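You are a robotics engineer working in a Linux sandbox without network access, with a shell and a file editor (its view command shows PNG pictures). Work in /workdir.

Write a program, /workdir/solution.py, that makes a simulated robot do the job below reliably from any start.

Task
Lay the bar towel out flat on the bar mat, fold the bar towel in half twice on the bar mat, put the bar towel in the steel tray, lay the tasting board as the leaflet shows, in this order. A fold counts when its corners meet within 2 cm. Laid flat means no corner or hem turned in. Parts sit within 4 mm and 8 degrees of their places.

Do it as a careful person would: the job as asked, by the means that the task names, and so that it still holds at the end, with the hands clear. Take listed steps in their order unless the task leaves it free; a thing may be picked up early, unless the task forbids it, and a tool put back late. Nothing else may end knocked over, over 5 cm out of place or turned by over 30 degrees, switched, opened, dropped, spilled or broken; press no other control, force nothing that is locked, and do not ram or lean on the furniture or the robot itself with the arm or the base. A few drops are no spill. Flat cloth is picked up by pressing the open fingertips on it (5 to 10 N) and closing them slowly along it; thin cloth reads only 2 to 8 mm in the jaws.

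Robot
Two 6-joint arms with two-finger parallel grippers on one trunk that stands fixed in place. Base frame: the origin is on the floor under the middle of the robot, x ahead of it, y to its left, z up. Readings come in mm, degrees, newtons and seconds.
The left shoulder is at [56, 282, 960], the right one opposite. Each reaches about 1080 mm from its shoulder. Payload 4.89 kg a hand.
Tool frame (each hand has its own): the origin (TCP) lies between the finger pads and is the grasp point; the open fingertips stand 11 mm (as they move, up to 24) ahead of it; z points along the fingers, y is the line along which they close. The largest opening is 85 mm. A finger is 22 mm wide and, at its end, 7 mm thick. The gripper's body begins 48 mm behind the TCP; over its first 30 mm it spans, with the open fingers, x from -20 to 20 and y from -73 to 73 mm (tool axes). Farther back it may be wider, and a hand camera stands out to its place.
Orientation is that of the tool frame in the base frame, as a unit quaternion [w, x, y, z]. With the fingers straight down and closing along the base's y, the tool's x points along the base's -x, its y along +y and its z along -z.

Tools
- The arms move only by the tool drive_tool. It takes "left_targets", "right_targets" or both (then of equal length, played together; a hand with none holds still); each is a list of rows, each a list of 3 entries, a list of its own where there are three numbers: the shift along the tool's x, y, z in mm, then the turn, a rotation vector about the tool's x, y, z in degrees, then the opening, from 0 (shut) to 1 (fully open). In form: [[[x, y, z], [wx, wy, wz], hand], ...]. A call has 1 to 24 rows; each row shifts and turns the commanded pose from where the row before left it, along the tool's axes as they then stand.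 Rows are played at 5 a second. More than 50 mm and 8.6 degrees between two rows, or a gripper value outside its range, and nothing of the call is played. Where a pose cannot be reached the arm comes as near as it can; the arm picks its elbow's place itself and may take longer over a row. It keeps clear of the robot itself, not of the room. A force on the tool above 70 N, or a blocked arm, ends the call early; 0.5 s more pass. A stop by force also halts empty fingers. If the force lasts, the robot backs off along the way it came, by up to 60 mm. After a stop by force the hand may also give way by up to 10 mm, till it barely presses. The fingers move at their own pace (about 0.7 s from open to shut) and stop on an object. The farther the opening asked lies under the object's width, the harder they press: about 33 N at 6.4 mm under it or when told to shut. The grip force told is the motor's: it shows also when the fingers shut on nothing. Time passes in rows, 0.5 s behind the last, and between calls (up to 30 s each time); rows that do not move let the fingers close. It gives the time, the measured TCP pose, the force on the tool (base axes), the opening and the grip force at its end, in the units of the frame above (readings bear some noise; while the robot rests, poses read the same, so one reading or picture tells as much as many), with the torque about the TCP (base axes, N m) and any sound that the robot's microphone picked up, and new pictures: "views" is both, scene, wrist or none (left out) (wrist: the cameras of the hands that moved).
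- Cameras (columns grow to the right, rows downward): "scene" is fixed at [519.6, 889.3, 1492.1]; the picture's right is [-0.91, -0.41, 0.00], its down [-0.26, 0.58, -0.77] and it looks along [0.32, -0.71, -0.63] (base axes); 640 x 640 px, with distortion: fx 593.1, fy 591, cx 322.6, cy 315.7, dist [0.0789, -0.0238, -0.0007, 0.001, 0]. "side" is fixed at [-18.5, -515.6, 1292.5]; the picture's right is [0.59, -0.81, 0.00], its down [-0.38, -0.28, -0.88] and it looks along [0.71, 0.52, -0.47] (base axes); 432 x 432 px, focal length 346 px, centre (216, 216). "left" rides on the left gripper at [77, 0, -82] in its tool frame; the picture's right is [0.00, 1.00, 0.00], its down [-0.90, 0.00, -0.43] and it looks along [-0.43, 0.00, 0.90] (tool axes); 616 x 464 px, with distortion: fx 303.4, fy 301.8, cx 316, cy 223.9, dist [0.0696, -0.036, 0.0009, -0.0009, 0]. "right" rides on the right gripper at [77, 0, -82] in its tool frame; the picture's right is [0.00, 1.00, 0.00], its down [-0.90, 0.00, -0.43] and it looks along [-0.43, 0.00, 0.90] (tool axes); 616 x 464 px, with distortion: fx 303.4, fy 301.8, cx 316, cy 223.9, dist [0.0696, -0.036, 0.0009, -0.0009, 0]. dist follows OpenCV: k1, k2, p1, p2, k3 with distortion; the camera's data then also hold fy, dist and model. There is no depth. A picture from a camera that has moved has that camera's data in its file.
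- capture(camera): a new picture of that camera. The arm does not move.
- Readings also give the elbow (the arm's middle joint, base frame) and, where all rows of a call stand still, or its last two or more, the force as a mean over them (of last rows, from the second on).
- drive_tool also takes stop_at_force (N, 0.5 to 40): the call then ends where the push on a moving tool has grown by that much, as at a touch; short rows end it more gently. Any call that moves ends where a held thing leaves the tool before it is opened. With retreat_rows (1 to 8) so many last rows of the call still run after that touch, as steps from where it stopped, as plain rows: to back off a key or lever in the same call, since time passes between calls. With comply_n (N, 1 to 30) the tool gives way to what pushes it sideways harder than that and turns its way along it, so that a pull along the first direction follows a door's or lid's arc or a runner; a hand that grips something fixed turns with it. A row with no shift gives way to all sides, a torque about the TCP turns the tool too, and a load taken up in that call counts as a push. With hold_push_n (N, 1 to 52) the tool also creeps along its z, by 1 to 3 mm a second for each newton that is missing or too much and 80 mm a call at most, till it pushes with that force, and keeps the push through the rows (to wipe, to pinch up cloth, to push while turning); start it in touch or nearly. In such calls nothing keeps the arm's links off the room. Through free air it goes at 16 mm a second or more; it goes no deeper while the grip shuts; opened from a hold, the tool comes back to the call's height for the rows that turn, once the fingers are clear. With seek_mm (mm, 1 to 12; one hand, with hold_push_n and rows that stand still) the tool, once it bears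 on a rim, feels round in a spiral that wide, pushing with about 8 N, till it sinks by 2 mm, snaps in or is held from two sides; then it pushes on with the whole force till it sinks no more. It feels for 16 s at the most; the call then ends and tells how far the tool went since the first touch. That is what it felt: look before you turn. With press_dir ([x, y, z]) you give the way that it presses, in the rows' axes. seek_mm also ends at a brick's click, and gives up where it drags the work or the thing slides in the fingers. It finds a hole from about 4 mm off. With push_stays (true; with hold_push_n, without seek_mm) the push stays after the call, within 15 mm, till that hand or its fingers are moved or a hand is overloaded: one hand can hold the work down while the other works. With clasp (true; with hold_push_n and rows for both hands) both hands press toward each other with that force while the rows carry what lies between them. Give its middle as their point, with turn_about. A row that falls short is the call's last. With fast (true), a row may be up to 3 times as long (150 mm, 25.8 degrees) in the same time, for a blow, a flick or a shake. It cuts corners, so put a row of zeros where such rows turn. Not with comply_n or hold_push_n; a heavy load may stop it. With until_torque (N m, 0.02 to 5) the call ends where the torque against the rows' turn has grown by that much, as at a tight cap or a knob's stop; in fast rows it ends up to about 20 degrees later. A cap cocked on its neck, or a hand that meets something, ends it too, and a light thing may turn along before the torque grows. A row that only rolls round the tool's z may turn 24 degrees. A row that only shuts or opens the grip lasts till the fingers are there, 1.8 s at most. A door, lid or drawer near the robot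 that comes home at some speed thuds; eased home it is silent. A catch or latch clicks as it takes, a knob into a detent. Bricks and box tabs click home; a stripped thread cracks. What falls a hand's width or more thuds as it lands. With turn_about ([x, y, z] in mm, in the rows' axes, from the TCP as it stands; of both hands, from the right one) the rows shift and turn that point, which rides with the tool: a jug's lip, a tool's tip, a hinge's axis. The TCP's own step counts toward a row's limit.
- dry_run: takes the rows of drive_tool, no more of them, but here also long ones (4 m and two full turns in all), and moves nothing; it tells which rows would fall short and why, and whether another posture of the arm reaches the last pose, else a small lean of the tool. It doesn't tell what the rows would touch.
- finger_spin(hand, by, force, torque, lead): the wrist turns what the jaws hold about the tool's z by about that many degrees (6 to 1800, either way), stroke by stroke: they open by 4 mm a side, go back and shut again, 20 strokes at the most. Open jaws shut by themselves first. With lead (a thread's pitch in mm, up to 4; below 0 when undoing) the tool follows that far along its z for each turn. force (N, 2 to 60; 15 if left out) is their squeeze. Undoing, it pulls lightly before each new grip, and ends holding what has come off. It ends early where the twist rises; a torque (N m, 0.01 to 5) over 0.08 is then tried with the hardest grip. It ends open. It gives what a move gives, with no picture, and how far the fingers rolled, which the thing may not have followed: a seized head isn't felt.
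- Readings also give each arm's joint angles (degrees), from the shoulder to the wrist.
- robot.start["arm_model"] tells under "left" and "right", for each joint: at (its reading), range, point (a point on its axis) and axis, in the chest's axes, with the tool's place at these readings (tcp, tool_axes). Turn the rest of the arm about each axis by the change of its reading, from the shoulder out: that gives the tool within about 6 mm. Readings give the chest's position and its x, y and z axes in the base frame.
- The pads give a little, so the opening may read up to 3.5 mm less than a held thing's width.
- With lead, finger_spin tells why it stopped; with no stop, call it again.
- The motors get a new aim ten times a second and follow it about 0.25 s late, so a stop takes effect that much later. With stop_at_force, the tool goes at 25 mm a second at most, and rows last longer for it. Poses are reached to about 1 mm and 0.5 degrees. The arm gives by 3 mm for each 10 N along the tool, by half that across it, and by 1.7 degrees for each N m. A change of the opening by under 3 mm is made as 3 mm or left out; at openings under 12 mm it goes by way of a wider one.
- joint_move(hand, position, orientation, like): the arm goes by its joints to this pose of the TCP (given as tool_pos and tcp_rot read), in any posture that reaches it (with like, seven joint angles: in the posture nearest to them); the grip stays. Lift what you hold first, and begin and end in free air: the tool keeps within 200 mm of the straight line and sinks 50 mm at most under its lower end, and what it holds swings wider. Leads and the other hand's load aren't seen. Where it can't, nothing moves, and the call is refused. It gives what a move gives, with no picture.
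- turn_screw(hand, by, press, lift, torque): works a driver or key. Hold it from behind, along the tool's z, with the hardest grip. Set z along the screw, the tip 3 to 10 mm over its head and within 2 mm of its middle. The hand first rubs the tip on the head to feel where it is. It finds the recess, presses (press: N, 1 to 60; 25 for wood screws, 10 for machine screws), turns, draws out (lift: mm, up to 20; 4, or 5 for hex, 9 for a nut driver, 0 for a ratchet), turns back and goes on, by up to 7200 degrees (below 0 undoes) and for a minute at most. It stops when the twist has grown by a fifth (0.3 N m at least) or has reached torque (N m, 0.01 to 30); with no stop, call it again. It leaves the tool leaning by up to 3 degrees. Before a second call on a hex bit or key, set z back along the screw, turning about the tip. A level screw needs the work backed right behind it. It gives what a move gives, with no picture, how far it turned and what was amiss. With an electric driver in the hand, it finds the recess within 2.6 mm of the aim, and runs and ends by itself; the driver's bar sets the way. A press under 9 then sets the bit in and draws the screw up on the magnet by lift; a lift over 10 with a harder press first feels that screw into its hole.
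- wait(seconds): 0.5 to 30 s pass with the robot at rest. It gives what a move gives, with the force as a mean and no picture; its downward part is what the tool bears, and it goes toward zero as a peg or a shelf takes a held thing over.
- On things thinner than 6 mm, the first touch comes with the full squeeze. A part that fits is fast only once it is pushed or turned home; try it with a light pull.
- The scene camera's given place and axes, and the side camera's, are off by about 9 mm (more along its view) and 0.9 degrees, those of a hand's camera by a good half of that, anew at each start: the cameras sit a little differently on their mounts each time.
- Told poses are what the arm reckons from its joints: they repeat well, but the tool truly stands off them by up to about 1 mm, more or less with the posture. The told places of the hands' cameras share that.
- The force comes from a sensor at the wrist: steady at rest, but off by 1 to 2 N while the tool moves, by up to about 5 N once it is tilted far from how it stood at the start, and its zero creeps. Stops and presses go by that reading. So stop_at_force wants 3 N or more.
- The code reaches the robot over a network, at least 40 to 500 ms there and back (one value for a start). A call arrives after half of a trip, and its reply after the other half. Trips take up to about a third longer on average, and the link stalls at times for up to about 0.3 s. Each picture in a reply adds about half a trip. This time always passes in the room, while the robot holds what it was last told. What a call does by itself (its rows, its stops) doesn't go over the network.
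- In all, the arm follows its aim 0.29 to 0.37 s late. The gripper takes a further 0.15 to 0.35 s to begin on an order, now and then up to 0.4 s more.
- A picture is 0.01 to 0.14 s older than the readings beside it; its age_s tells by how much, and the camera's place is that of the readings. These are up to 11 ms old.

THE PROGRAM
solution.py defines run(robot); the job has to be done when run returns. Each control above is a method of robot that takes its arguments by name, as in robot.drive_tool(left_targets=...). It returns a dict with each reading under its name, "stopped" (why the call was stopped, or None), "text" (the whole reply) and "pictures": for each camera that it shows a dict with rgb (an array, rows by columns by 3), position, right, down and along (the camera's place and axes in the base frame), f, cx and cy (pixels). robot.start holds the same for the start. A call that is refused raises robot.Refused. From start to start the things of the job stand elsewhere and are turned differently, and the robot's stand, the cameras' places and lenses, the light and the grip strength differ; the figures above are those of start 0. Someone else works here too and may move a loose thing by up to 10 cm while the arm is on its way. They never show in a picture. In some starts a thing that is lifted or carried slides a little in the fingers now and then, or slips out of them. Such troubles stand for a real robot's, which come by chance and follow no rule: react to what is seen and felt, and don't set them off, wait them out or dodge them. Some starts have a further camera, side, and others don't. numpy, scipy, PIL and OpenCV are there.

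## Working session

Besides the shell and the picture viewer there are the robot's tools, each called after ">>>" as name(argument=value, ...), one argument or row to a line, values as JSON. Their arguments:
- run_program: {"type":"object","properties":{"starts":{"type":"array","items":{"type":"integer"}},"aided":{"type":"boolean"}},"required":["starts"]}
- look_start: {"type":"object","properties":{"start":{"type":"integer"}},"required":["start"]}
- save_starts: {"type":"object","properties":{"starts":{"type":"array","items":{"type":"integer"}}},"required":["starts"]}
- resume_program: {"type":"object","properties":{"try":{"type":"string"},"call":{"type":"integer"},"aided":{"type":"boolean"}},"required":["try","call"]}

Start 0 reads:
time: 0.0
left_tool_pos: [575.4, 272.4, 1024.3]
left_tcp_rot: [0.0, 0.0, 1.0, 0.0]
left_ft_force: [0.0, 0.0, 0.0]
left_wrist_torque: [0.0, 0.0, 0.0]
left_opening: 85.1
left_grip_force: 0.0
left_joint angles: [1.5, 6.0, 0.0, 101.2, 107.3, 90.0, 1.5]
left_elbow: [104.0, 412.0, 1383.0]
right_tool_pos: [519.4, -210.1, 1073.3]
right_tcp_rot: [0.0, 0.0, 1.0, 0.0]
right_ft_force: [0.0, 0.0, 0.0]
right_wrist_torque: [0.0, 0.0, 0.0]
right_opening: 85.1
right_grip_force: 0.1
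right_joint angles: [9.2, 0.2, 0.0, 100.1, 100.2, 90.0, 9.2]
right_elbow: [60.0, -413.1, 1384.8]
chest position: [0.0, 0.0, 960.3]
chest axes: [[1.0, 0.0, 0.0], [0.0, 1.0, 0.0], [0.0, 0.0, 1.0]]
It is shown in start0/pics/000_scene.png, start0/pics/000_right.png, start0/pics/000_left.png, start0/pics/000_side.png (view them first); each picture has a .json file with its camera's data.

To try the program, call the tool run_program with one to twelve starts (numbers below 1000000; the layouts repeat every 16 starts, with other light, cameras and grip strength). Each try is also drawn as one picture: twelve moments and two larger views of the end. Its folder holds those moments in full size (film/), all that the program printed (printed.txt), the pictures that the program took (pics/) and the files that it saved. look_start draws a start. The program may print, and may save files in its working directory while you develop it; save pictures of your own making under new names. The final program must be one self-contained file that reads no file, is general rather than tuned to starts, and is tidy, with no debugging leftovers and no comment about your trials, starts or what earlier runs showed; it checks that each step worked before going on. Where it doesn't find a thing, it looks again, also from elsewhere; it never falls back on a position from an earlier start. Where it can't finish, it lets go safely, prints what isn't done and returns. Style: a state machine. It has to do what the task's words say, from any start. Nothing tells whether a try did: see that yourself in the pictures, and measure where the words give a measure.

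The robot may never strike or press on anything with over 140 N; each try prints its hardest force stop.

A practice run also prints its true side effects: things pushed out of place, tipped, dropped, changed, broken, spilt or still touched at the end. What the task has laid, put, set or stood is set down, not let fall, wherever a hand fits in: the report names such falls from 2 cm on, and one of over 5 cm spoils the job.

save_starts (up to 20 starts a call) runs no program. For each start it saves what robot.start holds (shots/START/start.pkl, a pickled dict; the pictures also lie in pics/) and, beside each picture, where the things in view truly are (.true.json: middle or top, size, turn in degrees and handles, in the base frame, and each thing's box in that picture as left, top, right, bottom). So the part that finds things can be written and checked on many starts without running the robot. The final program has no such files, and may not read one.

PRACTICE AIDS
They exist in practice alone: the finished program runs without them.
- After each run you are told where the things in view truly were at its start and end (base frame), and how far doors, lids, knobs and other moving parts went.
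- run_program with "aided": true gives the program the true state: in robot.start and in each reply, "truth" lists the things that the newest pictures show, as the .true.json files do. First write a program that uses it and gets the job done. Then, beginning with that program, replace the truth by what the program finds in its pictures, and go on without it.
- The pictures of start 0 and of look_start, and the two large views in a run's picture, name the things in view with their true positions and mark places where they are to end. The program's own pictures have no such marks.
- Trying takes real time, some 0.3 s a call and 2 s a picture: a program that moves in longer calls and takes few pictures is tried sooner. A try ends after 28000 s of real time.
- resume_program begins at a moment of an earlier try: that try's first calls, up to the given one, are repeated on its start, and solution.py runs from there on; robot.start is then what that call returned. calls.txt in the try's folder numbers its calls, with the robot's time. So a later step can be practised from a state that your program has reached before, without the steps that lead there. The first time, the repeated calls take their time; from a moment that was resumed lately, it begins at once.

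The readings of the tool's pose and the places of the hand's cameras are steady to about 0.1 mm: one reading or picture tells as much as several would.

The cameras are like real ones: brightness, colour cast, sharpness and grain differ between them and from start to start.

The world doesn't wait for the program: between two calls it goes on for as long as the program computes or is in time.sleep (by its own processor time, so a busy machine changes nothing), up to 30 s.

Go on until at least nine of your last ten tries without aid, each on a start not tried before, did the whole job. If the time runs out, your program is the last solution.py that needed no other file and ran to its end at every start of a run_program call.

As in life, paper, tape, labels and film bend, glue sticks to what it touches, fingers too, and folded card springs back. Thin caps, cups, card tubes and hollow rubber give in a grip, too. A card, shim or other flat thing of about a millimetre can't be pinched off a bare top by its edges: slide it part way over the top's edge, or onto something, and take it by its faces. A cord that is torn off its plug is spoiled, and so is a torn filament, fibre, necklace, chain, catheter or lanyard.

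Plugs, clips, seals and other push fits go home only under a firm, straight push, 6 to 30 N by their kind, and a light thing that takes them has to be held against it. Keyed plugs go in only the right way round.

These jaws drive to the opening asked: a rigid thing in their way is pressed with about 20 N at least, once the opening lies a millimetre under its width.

```bash
cd /workdir; ls -laR . | head -50; cat start0/pics/*.json; nproc; free -g; python3 -V; pip list 2>/dev/null
```

```text
.:
total 16
drwxr-xr-x  4 agent agent 4096 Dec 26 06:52 .
drwxr-xr-x 22 root  root  4096 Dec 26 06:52 ..
drwxr-xr-x  2 agent agent 4096 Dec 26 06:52 pics
drwxr-xr-x  3 agent agent 4096 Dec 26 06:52 start0

./pics:
total 8
drwxr-xr-x 2 agent agent 4096 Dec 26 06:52 .
drwxr-xr-x 4 agent agent 4096 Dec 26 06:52 ..

./start0:
total 12
drwxr-xr-x 3 agent agent 4096 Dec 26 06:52 .
drwxr-xr-x 4 agent agent 4096 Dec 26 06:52 ..
drwxr-xr-x 2 agent agent 4096 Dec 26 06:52 pics

./start0/pics:
total 1684
drwxr-xr-x 2 agent agent   4096 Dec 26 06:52 .
drwxr-xr-x 3 agent agent   4096 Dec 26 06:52 ..
-rw-r--r-- 1 agent agent    272 Jan  1  1970 000_left.json
-rw-r--r-- 1 agent agent 433775 Jan  1  1970 000_left.png
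-rw-r--r-- 1 agent agent    273 Jan  1  1970 000_right.json
-rw-r--r-- 1 agent agent 390454 Jan  1  1970 000_right.png
-rw-r--r-- 1 agent agent    274 Jan  1  1970 000_scene.json
-rw-r--r-- 1 agent agent 538281 Jan  1  1970 000_scene.png
-rw-r--r-- 1 agent agent    196 Jan  1  1970 000_side.json
-rw-r--r-- 1 agent agent 328631 Jan  1  1970 000_side.png
{"position": [497.4, 272.3, 1105.1], "right": [0.0004, 1.0, -0.0013], "down": [0.9032, 0.0001, 0.4293], "along": [0.4293, -0.0013, -0.9032], "f": 303.4, "cx": 316.0, "cy": 223.9, "fy": 301.8, "dist": [0.0696, -0.036, 0.0009, -0.0009, 0], "model": "radial", "age_s": 0.041}{"position": [441.2, -210.5, 1154.2], "right": [-0.0004, 1.0, -0.0014], "down": [0.9035, 0.0009, 0.4286], "along": [0.4286, -0.0011, -0.9035], "f": 303.4, "cx": 316.0, "cy": 223.9, "fy": 301.8, "dist": [0.0696, -0.036, 0.0009, -0.0009, 0], "model": "radial", "age_s": 0.02}{"position": [519.6, 889.3, 1492.1], "right": [-0.9128, -0.4084, 0.0], "down": [-0.2587, 0.5783, -0.7737], "along": [0.316, -0.7063, -0.6335], "f": 593.1, "cx": 322.6, "cy": 315.7, "fy": 591.0, "dist": [0.0789, -0.0238, -0.0007, 0.001, 0], "model": "radial", "age_s": 0.124}{"position": [-18.5, -515.6, 1292.5], "right": [0.5878, -0.809, 0.0], "down": [-0.3791, -0.2754, -0.8834], "along": [0.7147, 0.5193, -0.4686], "f": 346.3, "cx": 216.0, "cy": 216.0, "age_s": 0.088}2
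               total        used        free      shared  buff/cache   available
Mem:               3           0           3           0           0           3
Swap:              0           0           0
Python 3.13.15
```

View /workdir/start0/pics/000_scene.png

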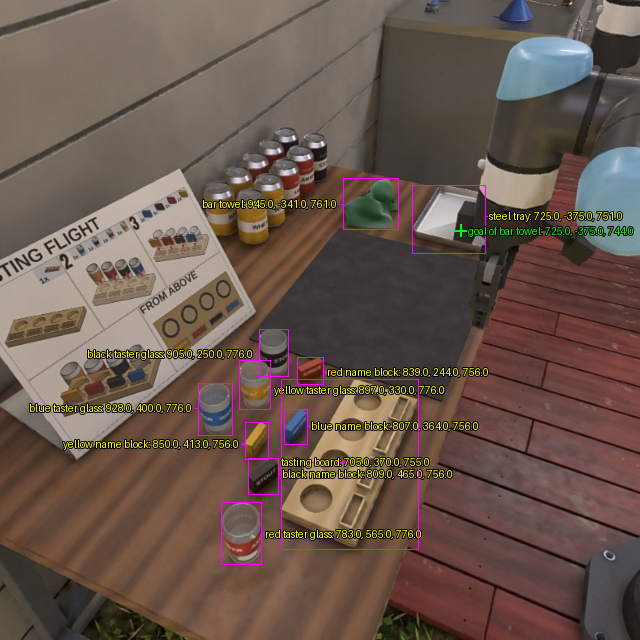

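View /workdir/start0/pics/000_right.png

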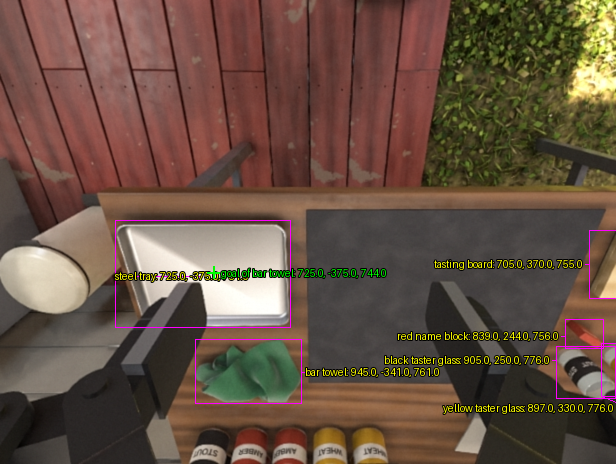

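View /workdir/start0/pics/000_left.png

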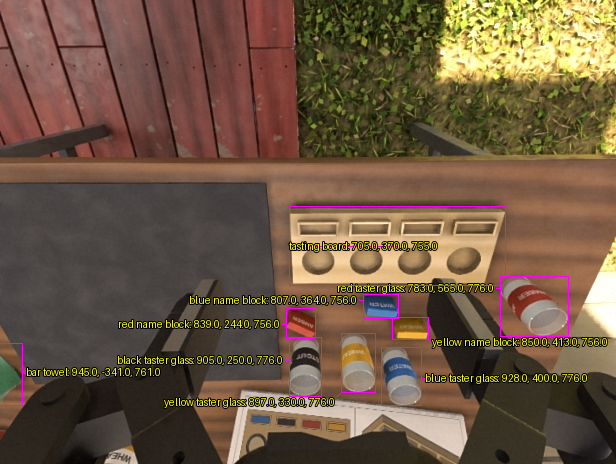

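View /workdir/start0/pics/000_side.png

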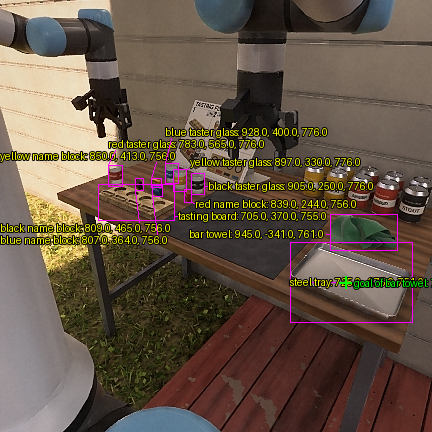

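>>> save_starts(
  starts=[0,1,2,3,4,5,6,7,8,9,10,11,12,13,14,15],
)

```text
shots/0: start.pkl, pics/000_scene.true.json, pics/000_right.true.json, pics/000_left.true.json, pics/000_side.true.json
shots/1: start.pkl, pics/000_scene.true.json, pics/000_right.true.json, pics/000_left.true.json, pics/000_side.true.json
shots/2: start.pkl, pics/000_scene.true.json, pics/000_right.true.json, pics/000_left.true.json, pics/000_side.true.json
shots/3: start.pkl, pics/000_scene.true.json, pics/000_right.true.json, pics/000_left.true.json, pics/000_side.true.json
shots/4: start.pkl, pics/000_scene.true.json, pics/000_right.true.json, pics/000_left.true.json, pics/000_side.true.json
shots/5: start.pkl, pics/000_scene.true.json, pics/000_right.true.json, pics/000_left.true.json, pics/000_side.true.json
shots/6: start.pkl, pics/000_scene.true.json, pics/000_right.true.json, pics/000_left.true.json, pics/000_side.true.json
shots/7: start.pkl, pics/000_scene.true.json, pics/000_right.true.json, pics/000_left.true.json, pics/000_side.true.json
shots/8: start.pkl, pics/000_scene.true.json, pics/000_right.true.json, pics/000_left.true.json, pics/000_side.true.json
shots/9: start.pkl, pics/000_scene.true.json, pics/000_right.true.json, pics/000_left.true.json, pics/000_side.true.json
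shots/10: start.pkl, pics/000_scene.true.json, pics/000_right.true.json, pics/000_left.true.json, pics/000_side.true.json
shots/11: start.pkl, pics/000_scene.true.json, pics/000_right.true.json, pics/000_left.true.json, pics/000_side.true.json
shots/12: start.pkl, pics/000_scene.true.json, pics/000_right.true.json, pics/000_left.true.json, pics/000_side.true.json
shots/13: start.pkl, pics/000_scene.true.json, pics/000_right.true.json, pics/000_left.true.json, pics/000_side.true.json
shots/14: start.pkl, pics/000_scene.true.json, pics/000_right.true.json, pics/000_left.true.json, pics/000_side.true.json
shots/15: start.pkl, pics/000_scene.true.json, pics/000_right.true.json, pics/000_left.true.json, pics/000_side.true.json
```

```bash
cd /workdir; python3 -c "
import numpy, scipy, cv2, PIL
print(numpy.__version__, scipy.__version__, cv2.__version__, PIL.__version__)
"; python3 -c "import matplotlib; print(matplotlib.__version__)"; python3 -c "import mujoco"; which gcc g++ cc; ls shots shots/0 shots/0/*
```

```text
2.3.5 1.16.1 4.12.0 12.3.0
shots/0/start.pkl

shots:
0
1
10
11
12
13
14
15
2
3
4
5
6
7
8
9

shots/0:
pics
start.pkl

shots/0/pics:
000_left.json
000_left.png
000_left.true.json
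000_right.json
000_right.png
000_right.true.json
000_scene.json
000_scene.png
000_scene.true.json
000_side.json
000_side.png
000_side.true.jsonTraceback (most recent call last):
  File "<string>", line 1, in <module>
    import matplotlib; print(matplotlib.__version__)
    ^^^^^^^^^^^^^^^^^
ModuleNotFoundError: No module named 'matplotlib'
which: no gcc in (/usr/local/sbin:/usr/local/bin:/usr/sbin:/usr/bin:/sbin:/bin)
which: no g++ in (/usr/local/sbin:/usr/local/bin:/usr/sbin:/usr/bin:/sbin:/bin)
which: no cc in (/usr/local/sbin:/usr/local/bin:/usr/sbin:/usr/bin:/sbin:/bin)
```

```bash
cd /workdir; cat shots/0/pics/000_scene.true.json; echo; python3 -c "
import pickle
d=pickle.load(open('shots/0/start.pkl','rb'))
for k,v in d.items():
    if k=='pictures':
        for c,p in v.items(): print(c,{a:(b if a!='rgb' else b.shape) for a,b in p.items()})
    else: print(k,':',v)
"
```

```text
{"time_s": 0.0, "things": [{"name": "bar towel", "centre": [945.0, -341.0, 761.0], "corners": [[973.0, -240.0, 746.0], [872.0, -274.0, 741.0], [936.0, -432.0, 753.0], [985.0, -422.0, 744.0]], "top_z": 805.0, "own_corners": [[885.0, -362.0, 741.0], [950.0, -431.0, 759.0], [985.0, -422.0, 744.0], [872.0, -274.0, 741.0]], "lies_open": 0.2, "box": [343, 178, 398, 229]}, {"name": "bar mat", "top": [800.0, -10.0, 744.0], "size": [430.0, 370.0], "yaw": -90.0}, {"name": "towel tray", "top": [725.0, -375.0, 744.0], "size": [234.0, 184.0], "yaw": -90.0}, {"name": "yellow taster glass", "centre": [897.0, 330.0, 776.0], "size": [47.0, 47.0, 72.0], "yaw": -69.0, "tilt": 0, "foot_top_z": [740.0, 812.0], "box": [239, 360, 270, 409]}, {"name": "yellow name block", "centre": [850.0, 413.0, 756.0], "size": [45.0, 13.0, 32.0], "yaw": -92.0, "tilt": 0, "foot_top_z": [740.0, 772.0], "box": [245, 422, 268, 459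]}, {"name": "red taster glass", "centre": [783.0, 565.0, 776.0], "size": [47.0, 47.0, 72.0], "yaw": -75.0, "tilt": 0, "foot_top_z": [740.0, 812.0], "box": [221, 502, 261, 564]}, {"name": "red name block", "centre": [839.0, 244.0, 756.0], "size": [45.0, 13.0, 32.0], "yaw": -122.0, "tilt": 0, "foot_top_z": [740.0, 772.0], "box": [297, 357, 323, 384]}, {"name": "black taster glass", "centre": [905.0, 250.0, 776.0], "size": [47.0, 47.0, 72.0], "yaw": -104.0, "tilt": 0, "foot_top_z": [740.0, 812.0], "box": [259, 329, 288, 376]}, {"name": "black name block", "centre": [809.0, 465.0, 756.0], "size": [45.0, 13.0, 32.0], "yaw": -112.0, "tilt": 0, "foot_top_z": [740.0, 772.0], "box": [248, 458, 278, 494]}, {"name": "blue taster glass", "centre": [928.0, 400.0, 776.0], "size": [47.0, 47.0, 72.0], "yaw": -86.0, "tilt": 0, "foot_top_z": [740.0, 812.0], "box": [198, 383, 232, 435]}, {"name": "blue name block", "centre": [807.0, 364.0, 756.0], "size": [45.0, 13.0, 32.0], "yaw": -97.0, "tilt": 0, "foot_top_z": [740.0, 772.0], "box": [284, 409, 307, 444]}, {"name": "tasting board", "centre": [705.0, 370.0, 755.0], "size": [270.0, 110.0, 30.0], "yaw": -90.0, "tilt": 0, "foot_top_z": [740.0, 770.0], "box": [281, 379, 418, 549]}, {"name": "steel tray", "centre": [725.0, -375.0, 751.0], "size": [240.0, 190.0, 22.0], "yaw": -90.0, "tilt": 0, "foot_top_z": [740.0, 762.0], "box": [412, 185, 485, 253]}]}
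stopped : None
text : time: 0.0
left_tool_pos: [575.4, 272.4, 1024.3]
left_tcp_rot: [0.0, 0.0, 1.0, 0.0]
left_ft_force: [0.0, 0.0, 0.0]
left_wrist_torque: [0.0, 0.0, 0.0]
left_opening: 85.1
left_grip_force: 0.0
left_joint angles: [1.5, 6.0, 0.0, 101.2, 107.3, 90.0, 1.5]
left_elbow: [104.0, 412.0, 1383.0]
right_tool_pos: [519.4, -210.1, 1073.3]
right_tcp_rot: [0.0, 0.0, 1.0, 0.0]
right_ft_force: [0.0, 0.0, 0.0]
right_wrist_torque: [0.0, 0.0, 0.0]
right_opening: 85.1
right_grip_force: 0.1
right_joint angles: [9.2, 0.2, 0.0, 100.1, 100.2, 90.0, 9.2]
right_elbow: [60.0, -413.1, 1384.8]
chest position: [0.0, 0.0, 960.3]
chest axes: [[1.0, 0.0, 0.0], [0.0, 1.0, 0.0], [0.0, 0.0, 1.0]]
time : 0.0
left_tool_pos : [575.4, 272.4, 1024.3]
left_tcp_rot : [0.0, 0.0, 1.0, 0.0]
left_ft_force : [0.0, 0.0, 0.0]
left_wrist_torque : [0.0, 0.0, 0.0]
left_opening : 85.1
left_grip_force : 0.0
left_joint angles : [1.5, 6.0, 0.0, 101.2, 107.3, 90.0, 1.5]
left_elbow : [104.0, 412.0, 1383.0]
right_tool_pos : [519.4, -210.1, 1073.3]
right_tcp_rot : [0.0, 0.0, 1.0, 0.0]
right_ft_force : [0.0, 0.0, 0.0]
right_wrist_torque : [0.0, 0.0, 0.0]
right_opening : 85.1
right_grip_force : 0.1
right_joint angles : [9.2, 0.2, 0.0, 100.1, 100.2, 90.0, 9.2]
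right_elbow : [60.0, -413.1, 1384.8]
chest position : [0.0, 0.0, 960.3]
chest axes : [[1.0, 0.0, 0.0], [0.0, 1.0, 0.0], [0.0, 0.0, 1.0]]
scene {'position': array([ 519.6,  889.3, 1492.1]), 'right': array([-0.9128, -0.4084,  0.    ]), 'down': array([-0.2587,  0.5783, -0.7737]), 'along': array([ 0.316 , -0.7063, -0.6335]), 'f': 593.1, 'cx': 322.6, 'cy': 315.7, 'fy': 591.0, 'dist': array([ 0.0789, -0.0238, -0.0007,  0.001 ,  0.    ]), 'model': 'radial', 'age_s': 0.124, 'rgb': (640, 640, 3)}
right {'position': array([ 441.2, -210.5, 1154.2]), 'right': array([-4.0e-04,  1.0e+00, -1.4e-03]), 'down': array([9.035e-01, 9.000e-04, 4.286e-01]), 'along': array([ 0.4286, -0.0011, -0.9035]), 'f': 303.4, 'cx': 316.0, 'cy': 223.9, 'fy': 301.8, 'dist': array([ 0.0696, -0.036 ,  0.0009, -0.0009,  0.    ]), 'model': 'radial', 'age_s': 0.02, 'rgb': (464, 616, 3)}
left {'position': array([ 497.4,  272.3, 1105.1]), 'right': array([ 4.0e-04,  1.0e+00, -1.3e-03]), 'down': array([9.032e-01, 1.000e-04, 4.293e-01]), 'along': array([ 0.4293, -0.0013, -0.9032]), 'f': 303.4, 'cx': 316.0, 'cy': 223.9, 'fy': 301.8, 'dist': array([ 0.0696, -0.036 ,  0.0009, -0.0009,  0.    ]), 'model': 'radial', 'age_s': 0.041, 'rgb': (464, 616, 3)}
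side {'position': array([ -18.5, -515.6, 1292.5]), 'right': array([ 0.5878, -0.809 ,  0.    ]), 'down': array([-0.3791, -0.2754, -0.8834]), 'along': array([ 0.7147,  0.5193, -0.4686]), 'f': 346.3, 'cx': 216.0, 'cy': 216.0, 'age_s': 0.088, 'rgb': (432, 432, 3)}
arm_model : {'left': {'at': [1.5, 6.02, 0.0, 101.24, 107.27, 90.0, 1.47], 'range': [[-170.0, 170.0], [-95.0, 112.0], [0.0, 0.0], [2.0, 164.0], [-66.0, 273.0], [-170.0, 170.0], [-175.0, 175.0]], 'point': [[60.0, 420.0, 0.0], [56.4, 282.0, 0.0], [56.4, 282.0, 0.0], [104.3, 411.8, 422.7], [478.6, 402.0, 306.4], [475.2, 275.1, 306.3], [575.2, 272.5, 206.4]], 'axis': [[0.0, 0.0, -1.0], [0.0262, 0.9997, 0.0], [0.0, 0.0, 0.0], [0.0262, 0.9997, 0.0], [-0.0262, -0.9997, 0.0], [0.9997, -0.0262, 0.0002], [-0.0002, 0.0, 1.0]], 'slides': [False, False, False, False, False, False, False], 'tcp': [575.3, 272.5, 64.3], 'tool_axes': [[-1.0, 0.0005, -0.0002], [0.0005, 1.0, 0.0], [0.0002, 0.0, -1.0]]}, 'right': {'at': [9.16, 0.19, 0.0, 100.06, 100.21, 90.01, 9.15], 'range': [[-170.0, 170.0], [-95.0, 112.0], [0.0, 0.0], [2.0, 164.0], [-66.0, 273.0], [-170.0, 170.0], [-175.0, 175.0]], 'point': [[60.0, -420.0, 0.0], [38.0, -283.8, 0.0], [38.0, -283.8, 0.0], [60.3, -412.9, 425.0], [441.1, -351.5, 355.3], [420.9, -226.1, 355.3], [519.6, -210.2, 255.2]], 'axis': [[0.0, 0.0, 1.0], [-0.1592, 0.9872, 0.0], [0.0, 0.0, 0.0], [-0.1592, 0.9872, 0.0], [0.1592, -0.9872, 0.0], [-0.9872, -0.1592, 0.0006], [-0.0005, -0.0003, -1.0]], 'slides': [False, False, False, False, False, False, False], 'tcp': [519.5, -210.2, 113.2], 'tool_axes': [[-1.0, -0.0001, 0.0005], [-0.0001, 1.0, -0.0003], [-0.0005, -0.0003, -1.0]]}}
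```

```bash
cd /workdir; mkdir -p view; python3 -c "
from PIL import Image
for g in range(4):
    im=Image.new('RGB',(1280,1280))
    for i in range(4):
        im.paste(Image.open(f'shots/{g*4+i}/pics/000_scene.png'),((i%2)*640,(i//2)*640))
    im.save(f'view/scene{g}.png')
"
python3 - <<'E'
import json,pickle
for s in range(16):
    d=pickle.load(open(f'/workdir/shots/{s}/start.pkl','rb'))
    print('==',s,list(d['pictures']),d['left_tool_pos'],d['right_tool_pos'],d['chest position'],d['pictures']['scene']['position'])
E
```

```text
== 0 ['scene', 'right', 'left', 'side'] [575.4, 272.4, 1024.3] [519.4, -210.1, 1073.3] [0.0, 0.0, 960.3] [ 519.6  889.3 1492.1]
== 1 ['scene', 'right', 'left', 'side'] [571.7, 335.9, 1055.2] [575.3, -185.2, 1033.6] [-0.1, 0.1, 960.1] [ 606.   885.4 1455. ]
== 2 ['scene', 'right', 'left', 'side'] [386.3, 629.6, 994.7] [588.2, -168.2, 1023.2] [0.0, 0.1, 960.1] [ 466.7  851.8 1633.5]
== 3 ['scene', 'right', 'left', 'side'] [650.4, 252.2, 1012.7] [620.4, -182.3, 1054.5] [-0.1, -0.0, 959.9] [ 518.3  679.4 1688.4]
== 4 ['scene', 'right', 'left', 'side'] [664.7, 347.8, 1055.0] [521.6, -205.2, 1017.8] [-0.0, -0.0, 960.0] [ 546.1 -733.1 1544.1]
== 5 ['scene', 'right', 'left', 'side'] [521.7, 311.6, 1049.2] [625.1, -251.9, 1003.5] [-0.1, -0.1, 960.1] [ 669.9  821.9 1535.5]
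== 6 ['scene', 'right', 'left', 'side'] [414.6, 627.7, 992.5] [592.4, -168.3, 1078.4] [-0.3, -0.0, 960.0] [ 355.  1019.8 1922.8]
== 7 ['scene', 'right', 'left', 'side'] [694.1, 266.7, 1016.0] [681.4, -191.3, 984.4] [-0.1, 0.0, 960.1] [ 412.4 -961.7 2325.7]
== 8 ['scene', 'right', 'left', 'side'] [602.2, 227.7, 1069.3] [568.7, -245.1, 1067.2] [0.2, 0.0, 960.1] [ 481.6  799.2 1506.3]
== 9 ['scene', 'right', 'left', 'side'] [376.8, 627.8, 1047.8] [565.0, -266.9, 1064.3] [0.0, 0.1, 960.1] [ 343.1  775.1 1682.1]
== 10 ['scene', 'right', 'left', 'side'] [679.8, 357.0, 1038.2] [623.8, -170.2, 1008.6] [0.0, -0.0, 959.9] [ 745.2 -666.8 1653. ]
== 11 ['scene', 'right', 'left', 'side'] [397.2, 627.1, 1022.8] [693.1, -307.3, 1019.9] [0.1, 0.1, 959.9] [ 132.3  774.8 2029.5]
== 12 ['scene', 'right', 'left', 'side'] [581.0, 212.6, 1033.5] [648.0, -306.5, 1032.4] [0.1, 0.1, 959.9] [ 356.7  956.4 1819.5]
== 13 ['scene', 'right', 'left', 'side'] [668.8, 341.7, 1066.4] [528.7, -186.4, 1076.4] [0.1, -0.1, 960.0] [  297.8 -1021.2  1679.9]
== 14 ['scene', 'right', 'left', 'side'] [695.9, 249.3, 1014.1] [624.5, -257.7, 986.7] [-0.1, -0.0, 960.1] [ 512.6 -594.5 1680. ]
== 15 ['scene', 'right', 'left', 'side'] [614.9, 354.0, 1040.8] [540.1, -150.0, 1084.3] [0.0, 0.0, 960.0] [ 217.2 1110.1 2250.6]
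```

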